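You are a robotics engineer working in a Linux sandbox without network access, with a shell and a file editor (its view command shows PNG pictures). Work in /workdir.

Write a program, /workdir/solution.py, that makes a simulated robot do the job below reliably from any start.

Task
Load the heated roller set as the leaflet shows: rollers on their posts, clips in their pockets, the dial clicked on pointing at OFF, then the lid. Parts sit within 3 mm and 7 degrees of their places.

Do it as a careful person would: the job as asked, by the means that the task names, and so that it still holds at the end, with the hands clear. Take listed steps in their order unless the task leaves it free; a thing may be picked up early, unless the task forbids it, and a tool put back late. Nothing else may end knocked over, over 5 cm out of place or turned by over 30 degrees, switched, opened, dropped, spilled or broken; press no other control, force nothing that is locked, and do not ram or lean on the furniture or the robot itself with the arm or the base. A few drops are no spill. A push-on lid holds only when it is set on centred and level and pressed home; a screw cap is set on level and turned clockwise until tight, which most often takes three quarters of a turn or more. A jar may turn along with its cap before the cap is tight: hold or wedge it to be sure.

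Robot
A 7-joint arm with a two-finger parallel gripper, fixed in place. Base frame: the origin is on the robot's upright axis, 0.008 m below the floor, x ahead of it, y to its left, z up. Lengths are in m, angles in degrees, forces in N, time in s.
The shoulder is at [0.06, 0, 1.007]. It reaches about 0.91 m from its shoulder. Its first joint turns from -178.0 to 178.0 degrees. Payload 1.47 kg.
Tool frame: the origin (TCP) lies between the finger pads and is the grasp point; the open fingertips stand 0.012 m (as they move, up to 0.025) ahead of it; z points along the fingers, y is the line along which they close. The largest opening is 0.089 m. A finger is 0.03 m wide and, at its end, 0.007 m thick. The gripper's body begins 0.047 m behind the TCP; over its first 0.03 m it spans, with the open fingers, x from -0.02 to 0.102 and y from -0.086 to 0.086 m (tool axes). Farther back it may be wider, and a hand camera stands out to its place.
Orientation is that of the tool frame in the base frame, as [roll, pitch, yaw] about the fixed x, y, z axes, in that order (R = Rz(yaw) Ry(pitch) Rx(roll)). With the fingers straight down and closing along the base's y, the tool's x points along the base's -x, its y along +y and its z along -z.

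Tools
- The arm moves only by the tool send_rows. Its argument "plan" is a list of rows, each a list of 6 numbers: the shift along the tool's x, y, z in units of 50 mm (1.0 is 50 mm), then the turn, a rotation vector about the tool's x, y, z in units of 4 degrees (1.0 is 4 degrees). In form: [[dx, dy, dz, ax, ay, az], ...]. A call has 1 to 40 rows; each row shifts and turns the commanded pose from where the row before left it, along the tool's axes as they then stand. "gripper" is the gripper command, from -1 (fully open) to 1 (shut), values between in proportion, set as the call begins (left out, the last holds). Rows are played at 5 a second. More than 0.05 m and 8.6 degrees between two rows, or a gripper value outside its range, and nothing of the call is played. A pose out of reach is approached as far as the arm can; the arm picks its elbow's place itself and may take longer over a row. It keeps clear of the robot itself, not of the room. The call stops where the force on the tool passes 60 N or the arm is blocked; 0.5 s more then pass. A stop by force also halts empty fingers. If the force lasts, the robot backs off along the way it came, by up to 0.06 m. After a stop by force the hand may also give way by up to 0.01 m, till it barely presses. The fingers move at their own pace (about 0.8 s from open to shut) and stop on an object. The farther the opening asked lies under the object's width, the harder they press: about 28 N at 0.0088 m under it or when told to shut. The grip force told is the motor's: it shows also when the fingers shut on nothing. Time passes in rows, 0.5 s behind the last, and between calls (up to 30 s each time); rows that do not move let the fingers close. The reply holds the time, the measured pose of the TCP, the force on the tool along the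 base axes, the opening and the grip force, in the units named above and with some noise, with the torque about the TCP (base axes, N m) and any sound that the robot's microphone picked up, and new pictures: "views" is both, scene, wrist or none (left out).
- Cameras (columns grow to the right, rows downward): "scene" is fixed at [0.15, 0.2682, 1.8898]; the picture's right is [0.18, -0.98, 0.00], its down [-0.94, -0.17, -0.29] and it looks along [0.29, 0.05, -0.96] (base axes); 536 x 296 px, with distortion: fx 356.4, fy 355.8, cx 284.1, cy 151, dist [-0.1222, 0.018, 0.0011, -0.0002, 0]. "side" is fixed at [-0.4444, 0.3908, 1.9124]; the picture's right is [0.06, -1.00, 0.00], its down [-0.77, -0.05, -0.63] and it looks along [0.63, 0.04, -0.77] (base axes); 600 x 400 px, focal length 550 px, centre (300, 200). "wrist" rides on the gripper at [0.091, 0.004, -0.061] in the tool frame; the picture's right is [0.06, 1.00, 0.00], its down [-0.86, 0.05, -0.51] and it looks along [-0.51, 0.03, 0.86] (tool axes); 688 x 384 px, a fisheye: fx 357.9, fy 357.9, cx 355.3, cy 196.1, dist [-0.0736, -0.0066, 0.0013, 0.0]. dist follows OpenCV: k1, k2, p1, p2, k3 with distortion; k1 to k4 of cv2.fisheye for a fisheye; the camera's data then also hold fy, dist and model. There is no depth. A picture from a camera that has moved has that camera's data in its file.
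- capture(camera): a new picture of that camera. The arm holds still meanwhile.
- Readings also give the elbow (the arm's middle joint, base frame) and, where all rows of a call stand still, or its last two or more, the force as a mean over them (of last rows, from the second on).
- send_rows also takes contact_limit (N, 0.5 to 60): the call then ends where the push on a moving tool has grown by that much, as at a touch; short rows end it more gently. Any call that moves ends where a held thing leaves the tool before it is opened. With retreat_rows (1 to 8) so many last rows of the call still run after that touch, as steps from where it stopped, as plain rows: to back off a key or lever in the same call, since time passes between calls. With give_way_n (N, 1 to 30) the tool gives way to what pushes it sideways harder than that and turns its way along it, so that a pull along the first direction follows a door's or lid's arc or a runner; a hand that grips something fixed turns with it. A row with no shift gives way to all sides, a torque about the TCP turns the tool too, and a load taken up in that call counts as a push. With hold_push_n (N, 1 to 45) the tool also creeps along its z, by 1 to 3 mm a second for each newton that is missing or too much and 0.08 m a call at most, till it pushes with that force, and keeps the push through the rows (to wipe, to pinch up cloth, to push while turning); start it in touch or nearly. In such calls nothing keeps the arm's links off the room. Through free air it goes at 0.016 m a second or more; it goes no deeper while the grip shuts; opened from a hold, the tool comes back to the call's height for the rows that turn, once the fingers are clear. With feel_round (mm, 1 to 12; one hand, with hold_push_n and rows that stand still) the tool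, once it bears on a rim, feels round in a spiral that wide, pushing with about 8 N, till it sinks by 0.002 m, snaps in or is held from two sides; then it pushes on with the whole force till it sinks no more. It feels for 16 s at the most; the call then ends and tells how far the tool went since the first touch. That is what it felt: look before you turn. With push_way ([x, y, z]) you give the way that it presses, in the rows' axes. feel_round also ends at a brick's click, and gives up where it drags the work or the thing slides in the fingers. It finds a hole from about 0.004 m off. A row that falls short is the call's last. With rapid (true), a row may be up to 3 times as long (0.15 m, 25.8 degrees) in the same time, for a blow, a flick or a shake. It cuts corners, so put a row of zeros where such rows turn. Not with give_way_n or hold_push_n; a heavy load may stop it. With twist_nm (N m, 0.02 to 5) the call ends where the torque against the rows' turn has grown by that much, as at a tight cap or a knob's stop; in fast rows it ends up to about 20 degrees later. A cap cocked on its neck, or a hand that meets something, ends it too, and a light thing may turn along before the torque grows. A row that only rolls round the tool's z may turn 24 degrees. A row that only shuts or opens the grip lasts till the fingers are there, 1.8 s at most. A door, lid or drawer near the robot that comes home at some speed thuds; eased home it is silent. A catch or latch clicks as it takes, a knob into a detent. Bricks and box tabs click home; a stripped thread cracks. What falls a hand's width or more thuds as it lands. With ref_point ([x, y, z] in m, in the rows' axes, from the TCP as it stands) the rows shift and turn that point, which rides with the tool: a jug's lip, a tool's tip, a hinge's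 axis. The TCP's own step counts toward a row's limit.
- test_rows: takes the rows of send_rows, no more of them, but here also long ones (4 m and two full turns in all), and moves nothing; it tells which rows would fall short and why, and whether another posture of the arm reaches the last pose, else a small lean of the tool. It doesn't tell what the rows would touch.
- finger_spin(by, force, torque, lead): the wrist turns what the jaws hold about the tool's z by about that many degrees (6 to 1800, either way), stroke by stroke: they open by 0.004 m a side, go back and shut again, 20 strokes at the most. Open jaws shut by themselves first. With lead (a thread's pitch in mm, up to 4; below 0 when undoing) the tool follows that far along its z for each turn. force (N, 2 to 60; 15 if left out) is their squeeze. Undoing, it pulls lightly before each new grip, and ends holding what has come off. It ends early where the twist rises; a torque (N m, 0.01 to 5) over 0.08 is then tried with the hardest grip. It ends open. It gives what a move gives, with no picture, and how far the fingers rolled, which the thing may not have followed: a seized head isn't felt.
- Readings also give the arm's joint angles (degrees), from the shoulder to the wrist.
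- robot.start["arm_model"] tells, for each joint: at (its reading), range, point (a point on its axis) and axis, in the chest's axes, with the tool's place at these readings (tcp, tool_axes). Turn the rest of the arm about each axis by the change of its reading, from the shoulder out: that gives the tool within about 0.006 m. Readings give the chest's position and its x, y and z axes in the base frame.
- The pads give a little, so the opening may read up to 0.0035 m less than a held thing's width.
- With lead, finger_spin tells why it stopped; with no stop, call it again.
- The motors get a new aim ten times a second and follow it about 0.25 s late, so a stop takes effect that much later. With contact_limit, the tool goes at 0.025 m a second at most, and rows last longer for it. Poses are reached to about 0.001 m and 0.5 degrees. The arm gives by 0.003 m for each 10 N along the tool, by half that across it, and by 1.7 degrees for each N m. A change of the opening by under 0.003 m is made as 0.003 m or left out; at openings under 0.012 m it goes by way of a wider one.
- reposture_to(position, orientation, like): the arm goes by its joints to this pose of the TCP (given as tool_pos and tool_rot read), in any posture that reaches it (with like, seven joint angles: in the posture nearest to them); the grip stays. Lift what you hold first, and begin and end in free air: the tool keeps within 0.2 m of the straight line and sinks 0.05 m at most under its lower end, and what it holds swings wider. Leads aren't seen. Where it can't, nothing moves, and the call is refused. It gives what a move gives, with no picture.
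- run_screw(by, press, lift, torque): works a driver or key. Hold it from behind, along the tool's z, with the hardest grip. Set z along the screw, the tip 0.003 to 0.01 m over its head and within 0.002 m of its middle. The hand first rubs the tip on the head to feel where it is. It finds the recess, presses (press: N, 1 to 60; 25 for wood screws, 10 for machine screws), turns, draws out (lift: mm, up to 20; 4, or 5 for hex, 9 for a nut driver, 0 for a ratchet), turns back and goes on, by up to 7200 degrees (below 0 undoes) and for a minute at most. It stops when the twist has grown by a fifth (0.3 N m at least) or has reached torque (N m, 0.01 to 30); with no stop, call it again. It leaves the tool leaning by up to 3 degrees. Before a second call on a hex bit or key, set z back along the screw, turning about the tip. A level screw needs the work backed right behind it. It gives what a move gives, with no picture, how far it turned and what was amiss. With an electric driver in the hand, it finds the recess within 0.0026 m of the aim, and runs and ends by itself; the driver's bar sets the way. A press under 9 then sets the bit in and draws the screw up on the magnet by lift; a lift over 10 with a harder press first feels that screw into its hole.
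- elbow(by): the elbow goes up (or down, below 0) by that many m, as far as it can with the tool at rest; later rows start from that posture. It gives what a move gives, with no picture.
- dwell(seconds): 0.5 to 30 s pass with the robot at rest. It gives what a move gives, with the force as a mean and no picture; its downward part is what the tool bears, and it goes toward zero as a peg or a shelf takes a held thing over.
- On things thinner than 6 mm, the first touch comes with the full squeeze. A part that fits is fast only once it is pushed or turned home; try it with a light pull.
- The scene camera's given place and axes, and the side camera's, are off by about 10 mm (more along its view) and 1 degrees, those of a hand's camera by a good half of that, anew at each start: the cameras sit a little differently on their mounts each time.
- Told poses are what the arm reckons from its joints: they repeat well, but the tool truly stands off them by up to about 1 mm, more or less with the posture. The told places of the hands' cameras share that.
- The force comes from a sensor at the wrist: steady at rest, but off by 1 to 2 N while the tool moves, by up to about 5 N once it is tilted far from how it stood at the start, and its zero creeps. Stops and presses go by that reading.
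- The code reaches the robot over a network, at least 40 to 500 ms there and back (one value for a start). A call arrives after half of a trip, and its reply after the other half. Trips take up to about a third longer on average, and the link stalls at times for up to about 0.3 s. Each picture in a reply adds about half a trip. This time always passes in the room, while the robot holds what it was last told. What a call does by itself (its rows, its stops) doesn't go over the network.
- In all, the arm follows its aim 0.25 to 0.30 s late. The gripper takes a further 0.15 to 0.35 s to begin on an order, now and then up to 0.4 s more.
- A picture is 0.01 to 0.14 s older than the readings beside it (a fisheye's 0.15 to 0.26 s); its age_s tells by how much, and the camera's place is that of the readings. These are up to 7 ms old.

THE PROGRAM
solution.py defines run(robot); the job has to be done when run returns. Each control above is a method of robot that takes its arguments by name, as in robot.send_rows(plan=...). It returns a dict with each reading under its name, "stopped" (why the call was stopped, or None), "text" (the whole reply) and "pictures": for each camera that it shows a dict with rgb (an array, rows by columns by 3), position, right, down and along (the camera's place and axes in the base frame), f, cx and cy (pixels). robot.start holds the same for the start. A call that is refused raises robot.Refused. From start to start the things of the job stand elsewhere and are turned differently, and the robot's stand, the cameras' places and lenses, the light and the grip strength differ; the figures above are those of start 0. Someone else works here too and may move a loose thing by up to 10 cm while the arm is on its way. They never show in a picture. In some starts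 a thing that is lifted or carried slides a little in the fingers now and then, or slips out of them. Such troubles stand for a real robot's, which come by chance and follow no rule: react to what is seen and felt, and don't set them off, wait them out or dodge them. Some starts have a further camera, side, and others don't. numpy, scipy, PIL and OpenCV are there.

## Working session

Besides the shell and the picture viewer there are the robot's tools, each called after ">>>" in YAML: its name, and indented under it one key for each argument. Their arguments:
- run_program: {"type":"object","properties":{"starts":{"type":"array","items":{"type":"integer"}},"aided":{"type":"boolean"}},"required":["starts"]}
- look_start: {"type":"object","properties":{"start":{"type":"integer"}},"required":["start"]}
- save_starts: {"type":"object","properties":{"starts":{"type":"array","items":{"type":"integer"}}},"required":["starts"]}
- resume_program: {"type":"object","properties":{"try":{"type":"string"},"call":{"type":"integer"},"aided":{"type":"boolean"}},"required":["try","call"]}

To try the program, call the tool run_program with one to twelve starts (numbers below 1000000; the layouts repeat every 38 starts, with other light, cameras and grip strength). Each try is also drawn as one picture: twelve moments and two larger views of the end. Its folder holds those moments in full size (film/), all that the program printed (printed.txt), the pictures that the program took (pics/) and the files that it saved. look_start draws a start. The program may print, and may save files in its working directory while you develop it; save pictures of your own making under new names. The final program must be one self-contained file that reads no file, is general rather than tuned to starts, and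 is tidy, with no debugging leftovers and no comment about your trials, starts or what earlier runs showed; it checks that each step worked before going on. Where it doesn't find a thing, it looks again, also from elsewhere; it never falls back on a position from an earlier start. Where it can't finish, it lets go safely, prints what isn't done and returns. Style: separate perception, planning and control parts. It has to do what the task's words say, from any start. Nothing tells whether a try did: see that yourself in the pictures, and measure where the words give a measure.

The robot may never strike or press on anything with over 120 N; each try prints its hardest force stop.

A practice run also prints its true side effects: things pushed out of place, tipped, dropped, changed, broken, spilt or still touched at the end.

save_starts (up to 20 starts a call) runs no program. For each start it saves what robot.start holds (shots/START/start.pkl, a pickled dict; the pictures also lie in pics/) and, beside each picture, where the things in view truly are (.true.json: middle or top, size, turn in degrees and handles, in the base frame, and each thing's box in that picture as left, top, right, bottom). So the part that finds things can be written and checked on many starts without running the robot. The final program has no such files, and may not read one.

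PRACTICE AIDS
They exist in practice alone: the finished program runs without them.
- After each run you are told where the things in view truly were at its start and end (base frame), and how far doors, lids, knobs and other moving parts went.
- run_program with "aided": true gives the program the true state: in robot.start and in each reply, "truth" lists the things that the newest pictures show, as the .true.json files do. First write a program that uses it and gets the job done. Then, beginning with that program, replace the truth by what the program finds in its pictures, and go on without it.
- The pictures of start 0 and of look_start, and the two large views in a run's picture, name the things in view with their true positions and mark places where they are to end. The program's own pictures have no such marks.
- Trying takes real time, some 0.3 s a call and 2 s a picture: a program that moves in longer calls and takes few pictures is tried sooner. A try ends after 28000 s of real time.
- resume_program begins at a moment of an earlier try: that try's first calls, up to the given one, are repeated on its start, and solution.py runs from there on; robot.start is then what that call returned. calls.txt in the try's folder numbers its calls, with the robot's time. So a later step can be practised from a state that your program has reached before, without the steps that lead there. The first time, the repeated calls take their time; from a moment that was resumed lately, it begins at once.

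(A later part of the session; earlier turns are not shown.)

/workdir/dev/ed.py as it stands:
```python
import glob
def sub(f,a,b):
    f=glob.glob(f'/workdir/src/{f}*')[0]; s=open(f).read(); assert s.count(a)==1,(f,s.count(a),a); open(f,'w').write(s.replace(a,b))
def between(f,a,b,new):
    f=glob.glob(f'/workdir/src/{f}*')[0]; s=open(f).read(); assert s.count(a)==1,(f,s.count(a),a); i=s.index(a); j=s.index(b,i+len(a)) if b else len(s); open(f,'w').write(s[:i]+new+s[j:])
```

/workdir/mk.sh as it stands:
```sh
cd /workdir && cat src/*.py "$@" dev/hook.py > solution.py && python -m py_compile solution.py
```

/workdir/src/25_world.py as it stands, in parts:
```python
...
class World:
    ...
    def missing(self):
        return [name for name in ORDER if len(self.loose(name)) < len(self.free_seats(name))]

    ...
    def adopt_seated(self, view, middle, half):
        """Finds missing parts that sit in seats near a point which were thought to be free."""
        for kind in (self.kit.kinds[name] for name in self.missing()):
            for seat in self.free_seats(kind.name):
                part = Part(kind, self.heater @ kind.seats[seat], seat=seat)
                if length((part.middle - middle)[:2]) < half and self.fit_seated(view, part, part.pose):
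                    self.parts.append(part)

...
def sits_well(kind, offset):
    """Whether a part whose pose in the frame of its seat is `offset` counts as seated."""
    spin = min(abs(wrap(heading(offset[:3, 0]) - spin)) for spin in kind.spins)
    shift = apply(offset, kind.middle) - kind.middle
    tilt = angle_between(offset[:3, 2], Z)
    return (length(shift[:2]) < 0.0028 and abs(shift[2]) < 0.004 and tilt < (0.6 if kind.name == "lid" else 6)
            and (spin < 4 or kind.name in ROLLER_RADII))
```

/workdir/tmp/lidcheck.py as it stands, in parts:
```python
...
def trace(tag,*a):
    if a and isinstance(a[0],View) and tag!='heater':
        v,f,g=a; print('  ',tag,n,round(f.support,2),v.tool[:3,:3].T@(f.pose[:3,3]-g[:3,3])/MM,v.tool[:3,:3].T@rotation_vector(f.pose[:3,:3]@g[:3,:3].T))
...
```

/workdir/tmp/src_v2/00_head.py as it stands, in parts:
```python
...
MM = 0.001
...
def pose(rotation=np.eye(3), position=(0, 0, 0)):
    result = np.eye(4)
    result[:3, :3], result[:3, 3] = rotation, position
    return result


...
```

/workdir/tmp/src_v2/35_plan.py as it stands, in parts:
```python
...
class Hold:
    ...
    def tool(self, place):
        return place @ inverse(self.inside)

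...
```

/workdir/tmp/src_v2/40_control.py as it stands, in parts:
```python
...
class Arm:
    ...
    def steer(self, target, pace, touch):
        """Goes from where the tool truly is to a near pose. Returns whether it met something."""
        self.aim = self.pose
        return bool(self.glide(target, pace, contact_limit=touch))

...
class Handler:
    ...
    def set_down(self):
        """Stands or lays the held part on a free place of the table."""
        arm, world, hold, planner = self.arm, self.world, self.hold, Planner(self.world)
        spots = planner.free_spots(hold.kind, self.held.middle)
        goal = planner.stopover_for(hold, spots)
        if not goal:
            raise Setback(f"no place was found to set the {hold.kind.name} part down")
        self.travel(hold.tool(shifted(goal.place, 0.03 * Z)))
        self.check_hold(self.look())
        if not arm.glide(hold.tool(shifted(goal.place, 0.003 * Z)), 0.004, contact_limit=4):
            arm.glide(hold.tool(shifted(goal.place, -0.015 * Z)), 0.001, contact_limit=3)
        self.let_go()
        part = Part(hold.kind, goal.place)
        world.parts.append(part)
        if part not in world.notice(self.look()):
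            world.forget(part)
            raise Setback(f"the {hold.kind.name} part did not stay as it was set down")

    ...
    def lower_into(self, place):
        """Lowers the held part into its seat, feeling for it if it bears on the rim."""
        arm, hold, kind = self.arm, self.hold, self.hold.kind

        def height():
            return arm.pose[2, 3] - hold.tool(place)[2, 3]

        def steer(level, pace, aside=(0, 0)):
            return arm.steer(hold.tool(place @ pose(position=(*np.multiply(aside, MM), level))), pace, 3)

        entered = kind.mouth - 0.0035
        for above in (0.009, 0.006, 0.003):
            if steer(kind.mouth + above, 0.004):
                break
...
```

```bash
cd /workdir && for d in 100 80 78 77; do grep -v '^   miss' runs/018_start$d/log.txt | grep -B5 -E '^ felt' | grep -E '^  #|felt' | sed -E 's/r=\[[^]]*\]//; s/q=\[[^]]*\]//; s/gap=.* g=[0-9.]*//' | cut -c1-190 | head -10; done; grep -v '^   miss' runs/018_start100/log.txt | grep -B4 -E '^ down (8.7|18)' | sed -E 's/r=\[[^]]*\]//; s/q=\[[^]]*\]//; s/gap=.* g=[0-9.]*//' | cut -c1-190
```

```text
  #182 t=364.9 send1 {'contact_limit': 3} p=[0.5761, 0.0904, 0.9008]  F=[-0.7, -0.1, 0.4]    
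  #183 t=365.9 send1 {'contact_limit': 3} p=[0.5769, 0.0893, 0.8987]  F=[-0.4, -0.4, 0.3]    
  #184 t=368.2 send8 {'contact_limit': 3} p=[0.5773, 0.0896, 0.8937]  F=[-0.3, -0.4, 0.2]   stopped in row 8: the force on the tool changed by as much as was aske 
  #185 t=376.9 send2 {'feel_round': 4, 'hold_push_n': 6} p=[0.5746, 0.0884, 0.8527]  F=[-1.3, -0.96, 3.69]   stopped in row 2: it sank and bears again, or is held from two sides;  {'the tool
 felt [-1.65 -1.6  -0.92]  of: [180.0, -210.0] the tool went since the first touch: [-0.0024, -0.0009, -0.0001] chest position: [-0.0001, 0.0, 1.007] chest axes: [[1.0, 0.0, 0.0], [0.0, 1.0,
  #352 t=702.0 send1 {'contact_limit': 3} p=[0.6058, 0.2176, 0.9011]  F=[-1.2, -0.4, -0.2]    
  #353 t=703.0 send1 {'contact_limit': 3} p=[0.6075, 0.2174, 0.8975]  F=[-1.1, -0.6, -0.2]    
  #354 t=705.1 send8 {'contact_limit': 3} p=[0.6071, 0.2177, 0.8934]  F=[-1.3, -1.0, -0.6]   stopped in row 7: the force on the tool changed by as much as was aske 
  #355 t=712.7 send2 {'feel_round': 4, 'hold_push_n': 6} p=[0.6058, 0.2168, 0.8525]  F=[-1.92, -0.83, 2.64]   stopped in row 2: it sank and bears again, or is held from two sides;  {'the too
 felt [-0.05 -0.77 -0.3 ] z of: [140.0, -240.0] the tool went since the first touch: [-0.0014, -0.0005, 0.0001] chest position: [-0.0002, 0.0, 1.007] chest axes: [[1.0, 0.0, 0.0], [0.0, 1.0,
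  #87 t=152.5 send1 {'contact_limit': 3} p=[0.5161, 0.3678, 0.9016]  F=[0.4, 0.0, -0.4]    
  #88 t=153.3 send1 {'contact_limit': 3} p=[0.5159, 0.3685, 0.8973]  F=[0.9, 0.1, -0.7]    
  #89 t=155.4 send8 {'contact_limit': 3} p=[0.5156, 0.368, 0.8917]  F=[1.3, 0.6, -0.6]   stopped in row 7: the force on the tool changed by as much as was aske 
  #90 t=173.4 send2 {'feel_round': 4, 'hold_push_n': 6} p=[0.5094, 0.3616, 0.8506]  F=[0.63, 0.54, 4.24]    {'the tool went since the first touch': [-0.007, -0.0066, 0.0]}
 felt [-5.87 -6.17 -0.56] .5, 27.4, 4.9, 99.9, -2.7, 52.7, 45.2] elbow: [0.207, 0.1071, 1.2431] joints allow a turn about the tool's z of: [140.0, -250.0] the tool went since the first touch
  #199 t=364.5 send1 {'contact_limit': 3} p=[0.5339, 0.226, 0.901]  F=[0.6, 0.6, -0.9]    
  #200 t=365.3 send1 {'contact_limit': 3} p=[0.535, 0.2249, 0.898]  F=[0.7, 0.6, -0.6]    
  #201 t=367.4 send8 {'contact_limit': 3} p=[0.5345, 0.2253, 0.8926]  F=[2.1, 1.0, -1.0]   stopped in row 7: the force on the tool changed by as much as was aske 
  #202 t=387.6 send2 {'feel_round': 4, 'hold_push_n': 6} p=[0.5346, 0.2252, 0.851]  F=[0.69, 1.54, 4.2]    {'the tool went since the first touch': [0.0, -0.0004, 0.0]}
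 felt [ 0.37 -0.1  -0.21] 14.5, 19.0, 11.6, 113.0, -4.6, 48.8, 4.1] elbow: [0.197, 0.0461, 1.2668] joints allow a turn about the tool's z of: [180.0, -210.0] the tool went since the first to
  #121 t=265.6 send1 {'contact_limit': 3} p=[0.4613, -0.1268, 0.903]  F=[-0.2, -0.2, 0.2]    
  #122 t=266.8 send1 {'contact_limit': 3} p=[0.4606, -0.1286, 0.8986]  F=[-0.3, -0.4, -0.2]    
  #123 t=268.8 send8 {'contact_limit': 3} p=[0.4608, -0.1275, 0.8947]  F=[0.6, -0.2, -0.5]   stopped in row 6: the force on the tool changed by as much as was aske 
  #124 t=290.4 send2 {'feel_round': 4, 'hold_push_n': 6} p=[0.4616, -0.1278, 0.8508]  F=[-0.03, -0.24, 4.57]    {'the tool went since the first touch': [0.0, 0.0, 0.0]}
 felt [0.75 0.16 0.4 ] es: [-27.8, 0.8, 10.0, 137.1, 0.2, 41.7, 1.3] elbow: [0.1141, -0.0179, 1.299] joints allow a turn about the tool's z of: [170.0, -170.0] the tool went since the first 
  #53 t=90.9 send1 {'contact_limit': 3} p=[0.6084, 0.3068, 0.9024]  F=[0.0, -0.4, -0.6]    
  #54 t=91.7 send1 {'contact_limit': 3} p=[0.6078, 0.3064, 0.8996]  F=[0.3, 0.2, -0.9]    
  #55 t=93.5 send8 {'contact_limit': 3} p=[0.6086, 0.3067, 0.895]  F=[0.0, 0.4, -0.9]   stopped in row 6: the force on the tool changed by as much as was aske 
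  #56 t=101.0 send2 {'feel_round': 4, 'hold_push_n': 6} p=[0.6074, 0.3067, 0.8541]  F=[-0.51, -0.13, 2.51]   stopped in row 2: it sank and bears again, or is held from two sides;  {'the tool
 felt [-0.23  0.31 -0.1 ] ol's z of: [180.0, -200.0] the tool went since the first touch: [-0.0013, -0.0007, 0.0] chest position: [-0.0, -0.0, 1.007] chest axes: [[1.0, 0.0, 0.0], [0.0, 1.0,
  #349 t=621.3 send1 {'contact_limit': 3} p=[0.6767, 0.0829, 0.8312]  F=[-0.1, -0.8, -0.2]    
  #350 t=622.1 send1 {'contact_limit': 3} p=[0.6765, 0.0831, 0.8283]  F=[-0.2, -0.5, -0.1]    
  #351 t=623.7 send8 {'contact_limit': 3} p=[0.677, 0.082, 0.825]  F=[-0.5, -0.8, 0.0]   stopped in row 5: the force on the tool changed by as much as was aske 
  #352 t=626.6 send2 {'feel_round': 4, 'hold_push_n': 6} p=[0.6767, 0.0822, 0.8189]  F=[-1.55, -1.0, 4.56]   stopped in row 2: it sank and bears again, or is held from two sides;  {'the tool
 felt [-0.   -0.34  0.17] s z of: [260.0, -140.0] the tool went since the first touch: [-0.0005, 0.0002, -0.0062] chest position: [-0.0, -0.0, 1.007] chest axes: [[1.0, 0.0, 0.0], [0.0, 1.0,
  #285 t=571.0 send1 {'contact_limit': 3} p=[0.6298, 0.1837, 0.8988]  F=[-1.1, -0.4, -0.4]    
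  #286 t=573.4 send8 {'contact_limit': 3} p=[0.63, 0.1842, 0.8895]  F=[-2.6, -1.6, -1.0]    
 mouth [ 0.   -0.52 -6.19] [-2.6 -1.6 -1. ] (0, 0)
  #287 t=576.0 send9 {'contact_limit': 4} p=[0.6299, 0.1843, 0.8625]  F=[-1.5, -0.8, -0.2]   stopped in row 9: the force on the tool changed by as much as was aske 
 down 8.73 [-1.5 -0.8 -0.2]
--
  #302 t=603.6 send1 {'contact_limit': 3} p=[0.4839, 0.1328, 0.897]  F=[-1.0, -0.8, -0.1]    
  #303 t=606.2 send8 {'contact_limit': 3} p=[0.4851, 0.1331, 0.8878]  F=[-1.5, -2.3, 0.2]    
 mouth [ 0.43  0.21 -6.62] [-1.5 -2.3  0.2] (0, 0)
  #304 t=608.2 send9 {'contact_limit': 4} p=[0.4847, 0.1331, 0.871]  F=[-1.5, -0.8, 0.1]   stopped in row 7: the force on the tool changed by as much as was aske 
 down 18.5 [-1.5 -0.8  0.1]
```

```bash
cd /workdir && python - <<'E'
exec(open('dev/ed.py').read())
sub('40','''        arm, hold, kind = self.arm, self.hold, self.hold.kind

        def height():''','''        arm, hold, kind = self.arm, self.hold, self.hold.kind
        touch, entered = 6 if kind.is_round else 3, kind.mouth - 0.0035

        def height():''')
sub('40','''            return arm.steer(hold.tool(place @ pose(position=(*np.multiply(aside, MM), level))), pace, 3)

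        entered = kind.mouth - 0.0035
''','''            offset = pose(position=(aside[0] * MM, aside[1] * MM, level))
            return arm.steer(hold.tool(place @ offset), pace, touch)

''')
sub('40','0.004, contact_limit=4)\n        trace("down"','0.004, contact_limit=touch + 1)\n        trace("down"')
sub('25','''        for kind in (self.kit.kinds[name] for name in self.missing()):
            for seat''','''        for kind in (self.kit.kinds[name] for name in self.missing() if name != "lid"):
            for seat''')
E
for d in runs/018_*; do echo $d; awk '/choose dial/{p=1} /choose lid/{p=0} p' $d/log.txt | grep -E '^ (pick|held|pointed|slid|seated|pressed)' | cut -c1-120; done
```

```text
runs/018_start100
 pick #449 s=0.85 d=[-0.9   2.2   0.01] e=[-0.   -0.01  1.83]
 held #455 s=0.98 d=[ 0.73  0.6  -1.44] e=[ 0.   -0.18 -0.  ]
 pointed #455 s=0.92 d=[-0.03 -0.02 -0.  ] e=[-0.   0.   0.4]
 held #458 s=1.00 d=[ 0.93 -0.13 -0.01] e=[-0.    0.12 -0.  ]
 pointed #458 s=0.93 d=[-0.01 -0.   -0.  ] e=[-0.   -0.    0.04]
 seated #466 s=0.98 d=[1.04 0.03 0.  ] e=[-0.   -0.    0.52]
 pressed True [-0.48  0.08  0.59]
 seated #473 s=0.95 d=[1.   0.12 0.  ] e=[-0.    0.    0.44]
 seated #484 s=0.48 d=[3.74 0.22 5.36] e=[-0.19  0.29 -0.07]
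 seated #484 s=0.49 d=[ 2.69  1.71 -0.18] e=[-0.04  0.11 -0.1 ]
 seated #484 s=0.26 d=[5.7  4.67 4.85] e=[-2.19 -0.02  4.79]
 seated #484 s=0.42 d=[-1.23  3.3   0.33] e=[0.24 0.46 0.06]
 seated #489 s=0.93 d=[-1.07 -0.24 -0.  ] e=[-0.   0.  -0.3]
 seated #489 s=0.99 d=[-0.83  0.09  0.  ] e=[-0.    0.   -0.26]
 seated #489 s=0.94 d=[-0.43 -0.48 -0.  ] e=[-0.    0.   -0.03]
 seated #489 s=0.94 d=[ 0.06 -0.95 -0.  ] e=[ 0.   -0.01  1.36]
 seated #489 s=0.71 d=[ 0.68 -0.77 -0.  ] e=[-0.    0.02 -4.11]
 seated #491 s=0.90 d=[ 0.05 -0.68  0.02] e=[ 0.23  0.   -0.4 ]
runs/018_start111
 pick #328 s=0.88 d=[ 0.45 -0.79  0.  ] e=[ 0.   -0.   -0.75]
 held #333 s=1.00 d=[-0.87 -0.34 -0.14] e=[-0.   -0.19 -0.  ]
 pointed #333 s=0.99 d=[ 0.01 -0.01  0.  ] e=[ 0.   -0.   -0.71]
 held #336 s=0.99 d=[-0.02  0.54  0.22] e=[-0.    0.09 -0.  ]
 pointed #336 s=0.96 d=[0.02 0.   0.  ] e=[ 0.   0.  -0.8]
 seated #343 s=0.95 d=[ 0.42 -0.01 -0.  ] e=[-0.    0.   -0.51]
 pressed True [-5.3  -4.6  35.88]
 seated #358 s=0.98 d=[ 1.14 -0.07 -0.  ] e=[0.   0.   2.67]
 seated #369 s=0.42 d=[4.46 0.43 0.38] e=[ 0.4   0.49 -0.09]
 seated #369 s=0.32 d=[-3.29 -2.94 -2.05] e=[-0.14  0.19 -0.46]
 seated #369 s=0.32 d=[4.3  6.23 0.93] e=[-0.25  0.91 -0.19]
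 seated #369 s=0.38 d=[  1.5  -12.04   2.9 ] e=[-0.44  0.07 -0.23]
 seated #374 s=0.97 d=[0.12 0.34 0.07] e=[ 0.17 -0.   -0.3 ]
 seated #374 s=0.94 d=[-0.78  0.24 -0.45] e=[ 0.15 -0.   -0.26]
 seated #374 s=0.88 d=[-0.31 -0.58 -0.18] e=[-0.09  0.    0.16]
 seated #374 s=0.99 d=[-0.15 -0.96 -0.08] e=[-0.17  0.    0.3 ]
 seated #374 s=0.91 d=[ 0.04 -0.87  0.03] e=[-0.22  0.    0.38]
runs/018_start77
 pick #339 s=0.93 d=[-1.07  0.69  0.  ] e=[ 0.01  0.01 -2.94]
 held #344 s=1.00 d=[ 1.6  -0.6  -2.27] e=[ 0.   -0.93 -0.  ]
 pointed #344 s=0.99 d=[0.02 0.01 0.  ] e=[ 0.01  0.   -0.49]
 held #347 s=1.00 d=[-0.09  0.08 -0.22] e=[ 0.   -0.05 -0.  ]
 pointed #347 s=1.00 d=[0.02 0.04 0.  ] e=[ 0.01 -0.   -0.67]
 seated #355 s=0.94 d=[-0.2  -0.06 -0.01] e=[-0.04 -0.    1.68]
 pressed True [-5.74 -1.34 12.76]
 seated #366 s=0.93 d=[ 0.67  0.29 -0.  ] e=[0.01 0.   2.24]
 seated #377 s=0.31 d=[-6.33 -0.65 -1.85] e=[-0.87  0.66 -0.36]
 seated #377 s=0.36 d=[ 1.2  -4.49  2.02] e=[-0.02  0.49  0.13]
 seated #377 s=0.47 d=[-0.06  6.03  3.87] e=[ 0.77 -2.17 -0.51]
 seated #377 s=0.26 d=[-3.81  2.57  1.83] e=[0.98 0.44 0.16]
 seated #382 s=0.95 d=[ 0.27 -0.35  0.  ] e=[-0.   -0.   -0.02]
 seated #382 s=0.94 d=[ 0.43 -0.31 -0.  ] e=[-0.   -0.   -0.22]
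 seated #382 s=0.87 d=[-0.93  0.09  0.  ] e=[0.   0.   0.23]
 seated #382 s=0.82 d=[-0.9  -0.02  0.  ] e=[0.01 0.01 2.1 ]
 seated #382 s=0.93 d=[ 0.22  0.19 -0.  ] e=[0.01 0.01 3.18]
runs/018_start78
 pick #304 s=0.88 d=[ 0.63 -0.53 -0.  ] e=[-0.05  0.   -8.7 ]
 held #309 s=0.99 d=[ 0.78 -0.26 -0.88] e=[-0.   -0.73  0.  ]
 pointed #309 s=0.98 d=[0.02 0.01 0.  ] e=[ 0.01  0.   -0.99]
 held #312 s=0.99 d=[-0.2  0.  -0.2] e=[-0.   -0.42  0.  ]
 pointed #312 s=0.97 d=[ 0.01 -0.    0.  ] e=[ 0.01 -0.   -0.34]
 seated #319 s=0.93 d=[ 0.68 -0.01  0.02] e=[ 0.04 -0.01 -1.76]
 pressed True [-7.18  1.04 22.75]
 seated #330 s=0.97 d=[ 1.1  -0.05 -0.  ] e=[-0.   -0.01  1.95]
runs/018_start80
 pick #302 s=0.89 d=[-0.44  1.84 -0.16] e=[-1.03  0.    2.81]
 held #307 s=0.99 d=[ 0.61  0.69 -0.62] e=[0.   1.06 0.  ]
 pointed #307 s=0.98 d=[-0.02 -0.01 -0.01] e=[-0.08 -0.    0.24]
 held #310 s=0.87 d=[-0.09  0.25  0.8 ] e=[0.   0.45 0.  ]
 slid #310 s=0.88 d=[-0.17  0.25  0.89] e=[0.   0.49 0.  ]
 pointed #310 s=0.88 d=[-0.    0.01 -0.  ] e=[ 0.04 -0.   -0.12]
 seated #317 s=0.84 d=[0.01 0.25 0.  ] e=[ 0.08  0.   -0.25]
 pressed True [-5.03 -1.9  16.65]
 seated #328 s=0.94 d=[ 0.8  -0.61 -0.  ] e=[-0.01  0.01 -1.85]
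runs/018_start89
 pick #316 s=0.97 d=[-2.25 -1.22 -0.  ] e=[-0.    0.    1.08]
 held #322 s=0.97 d=[ 0.75 -0.19 -1.09] e=[0.  0.3 0. ]
 pointed #322 s=0.92 d=[ 0.   -0.07 -0.  ] e=[0.   0.   0.74]
 held #325 s=0.94 d=[0.21 0.34 0.13] e=[-0.   -0.16 -0.  ]
 pointed #325 s=0.89 d=[-0.03  0.02  0.  ] e=[-0.   -0.   -0.46]
 seated #332 s=0.97 d=[-0.07  0.15  0.  ] e=[ 0.01 -0.01  1.17]
 pressed True [-3.31 -2.7  13.55]
 seated #344 s=0.97 d=[0.63 0.25 0.  ] e=[ 0.   -0.   -0.03]
 seated #355 s=0.27 d=[1.35 3.14 4.17] e=[ 0.49 -0.45  0.95]
 seated #355 s=0.31 d=[-6.27 -7.54  2.95] e=[-0.03  1.04 -0.23]
 seated #355 s=0.31 d=[-8.99  2.55  1.34] e=[-0.18  0.11 -0.16]
 seated #355 s=0.53 d=[-3.85 -9.92  2.  ] e=[-0.16  1.5  -0.03]
 seated #360 s=0.86 d=[-0.58  0.46 -0.33] e=[ 0.17 -0.   -0.3 ]
 seated #360 s=0.93 d=[0.11 0.46 0.06] e=[ 0.21 -0.   -0.36]
 seated #360 s=0.95 d=[-0.27  0.03 -0.16] e=[ 0.06 -0.   -0.11]
 seated #360 s=0.98 d=[-0.08 -0.51 -0.04] e=[ 0.06 -0.   -0.11]
 seated #360 s=0.83 d=[-0.02  0.38 -0.01] e=[ 0.09 -0.   -0.16]
```

```bash
cd /workdir && python - <<'E'
exec(open('dev/ed.py').read())
sub('25','(spin < 4 or','(spin < 5 or')
E
grep -h -E 'heater #(484|489) ' runs/018_start100/log.txt;  grep -h -E 'heater #(369|374) ' runs/018_start111/log.txt; python tmp/f.py 2 1.1 018_start100:484 018_start111:369 018_start77:377 018_start89:355
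```

```text
 heater #489 s=0.90 d=[-0.38  0.49  0.76] e=[ 0.06  0.12 -0.02]
 heater #374 s=0.89 d=[ 0.65 -0.04  1.15] e=[-0.01 -0.07 -0.02]
```

View /workdir/tmp/a.png

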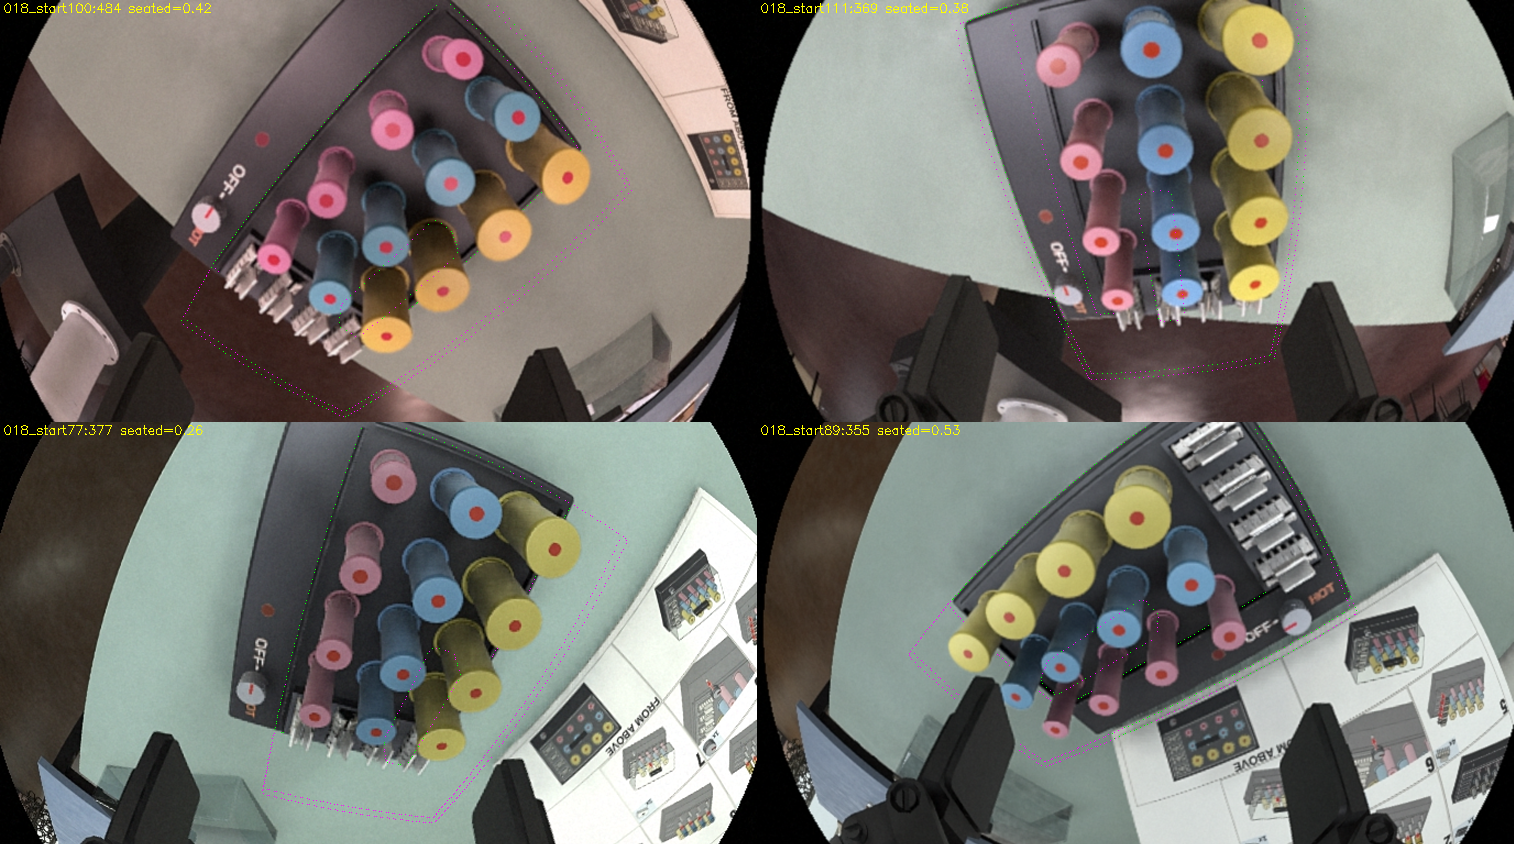

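```bash
cd /workdir && sh mk.sh && python tmp/fuzz.py runs/012_start38/s0204.pkl 0 2 | tail -5
```

```text
0 0 109 1 ["Not done: the dial's click"] 4 ['Setback: the fingers did not find the top of the dial', 'Setback: the fingers did not find the top of the dial', 'Setback: the fingers did not find the top of the dial']
1 0.03 419 21 ["Not done: the dial's click"] 9 ['Setback: the heater is no longer where it was', 'Setback: the fingers did not close on the clip part', 'Setback: the clip part did not stay as it was set down', 'Setback: the clip part did not stay as it was set down', 'Setback: the fingers did not find the top of the dial', 'Setback: the fingers did not find the top of the dial', 'Setback: the fingers did not find the top of the dial', 'Setback: the arm did not get to its lookout']
```

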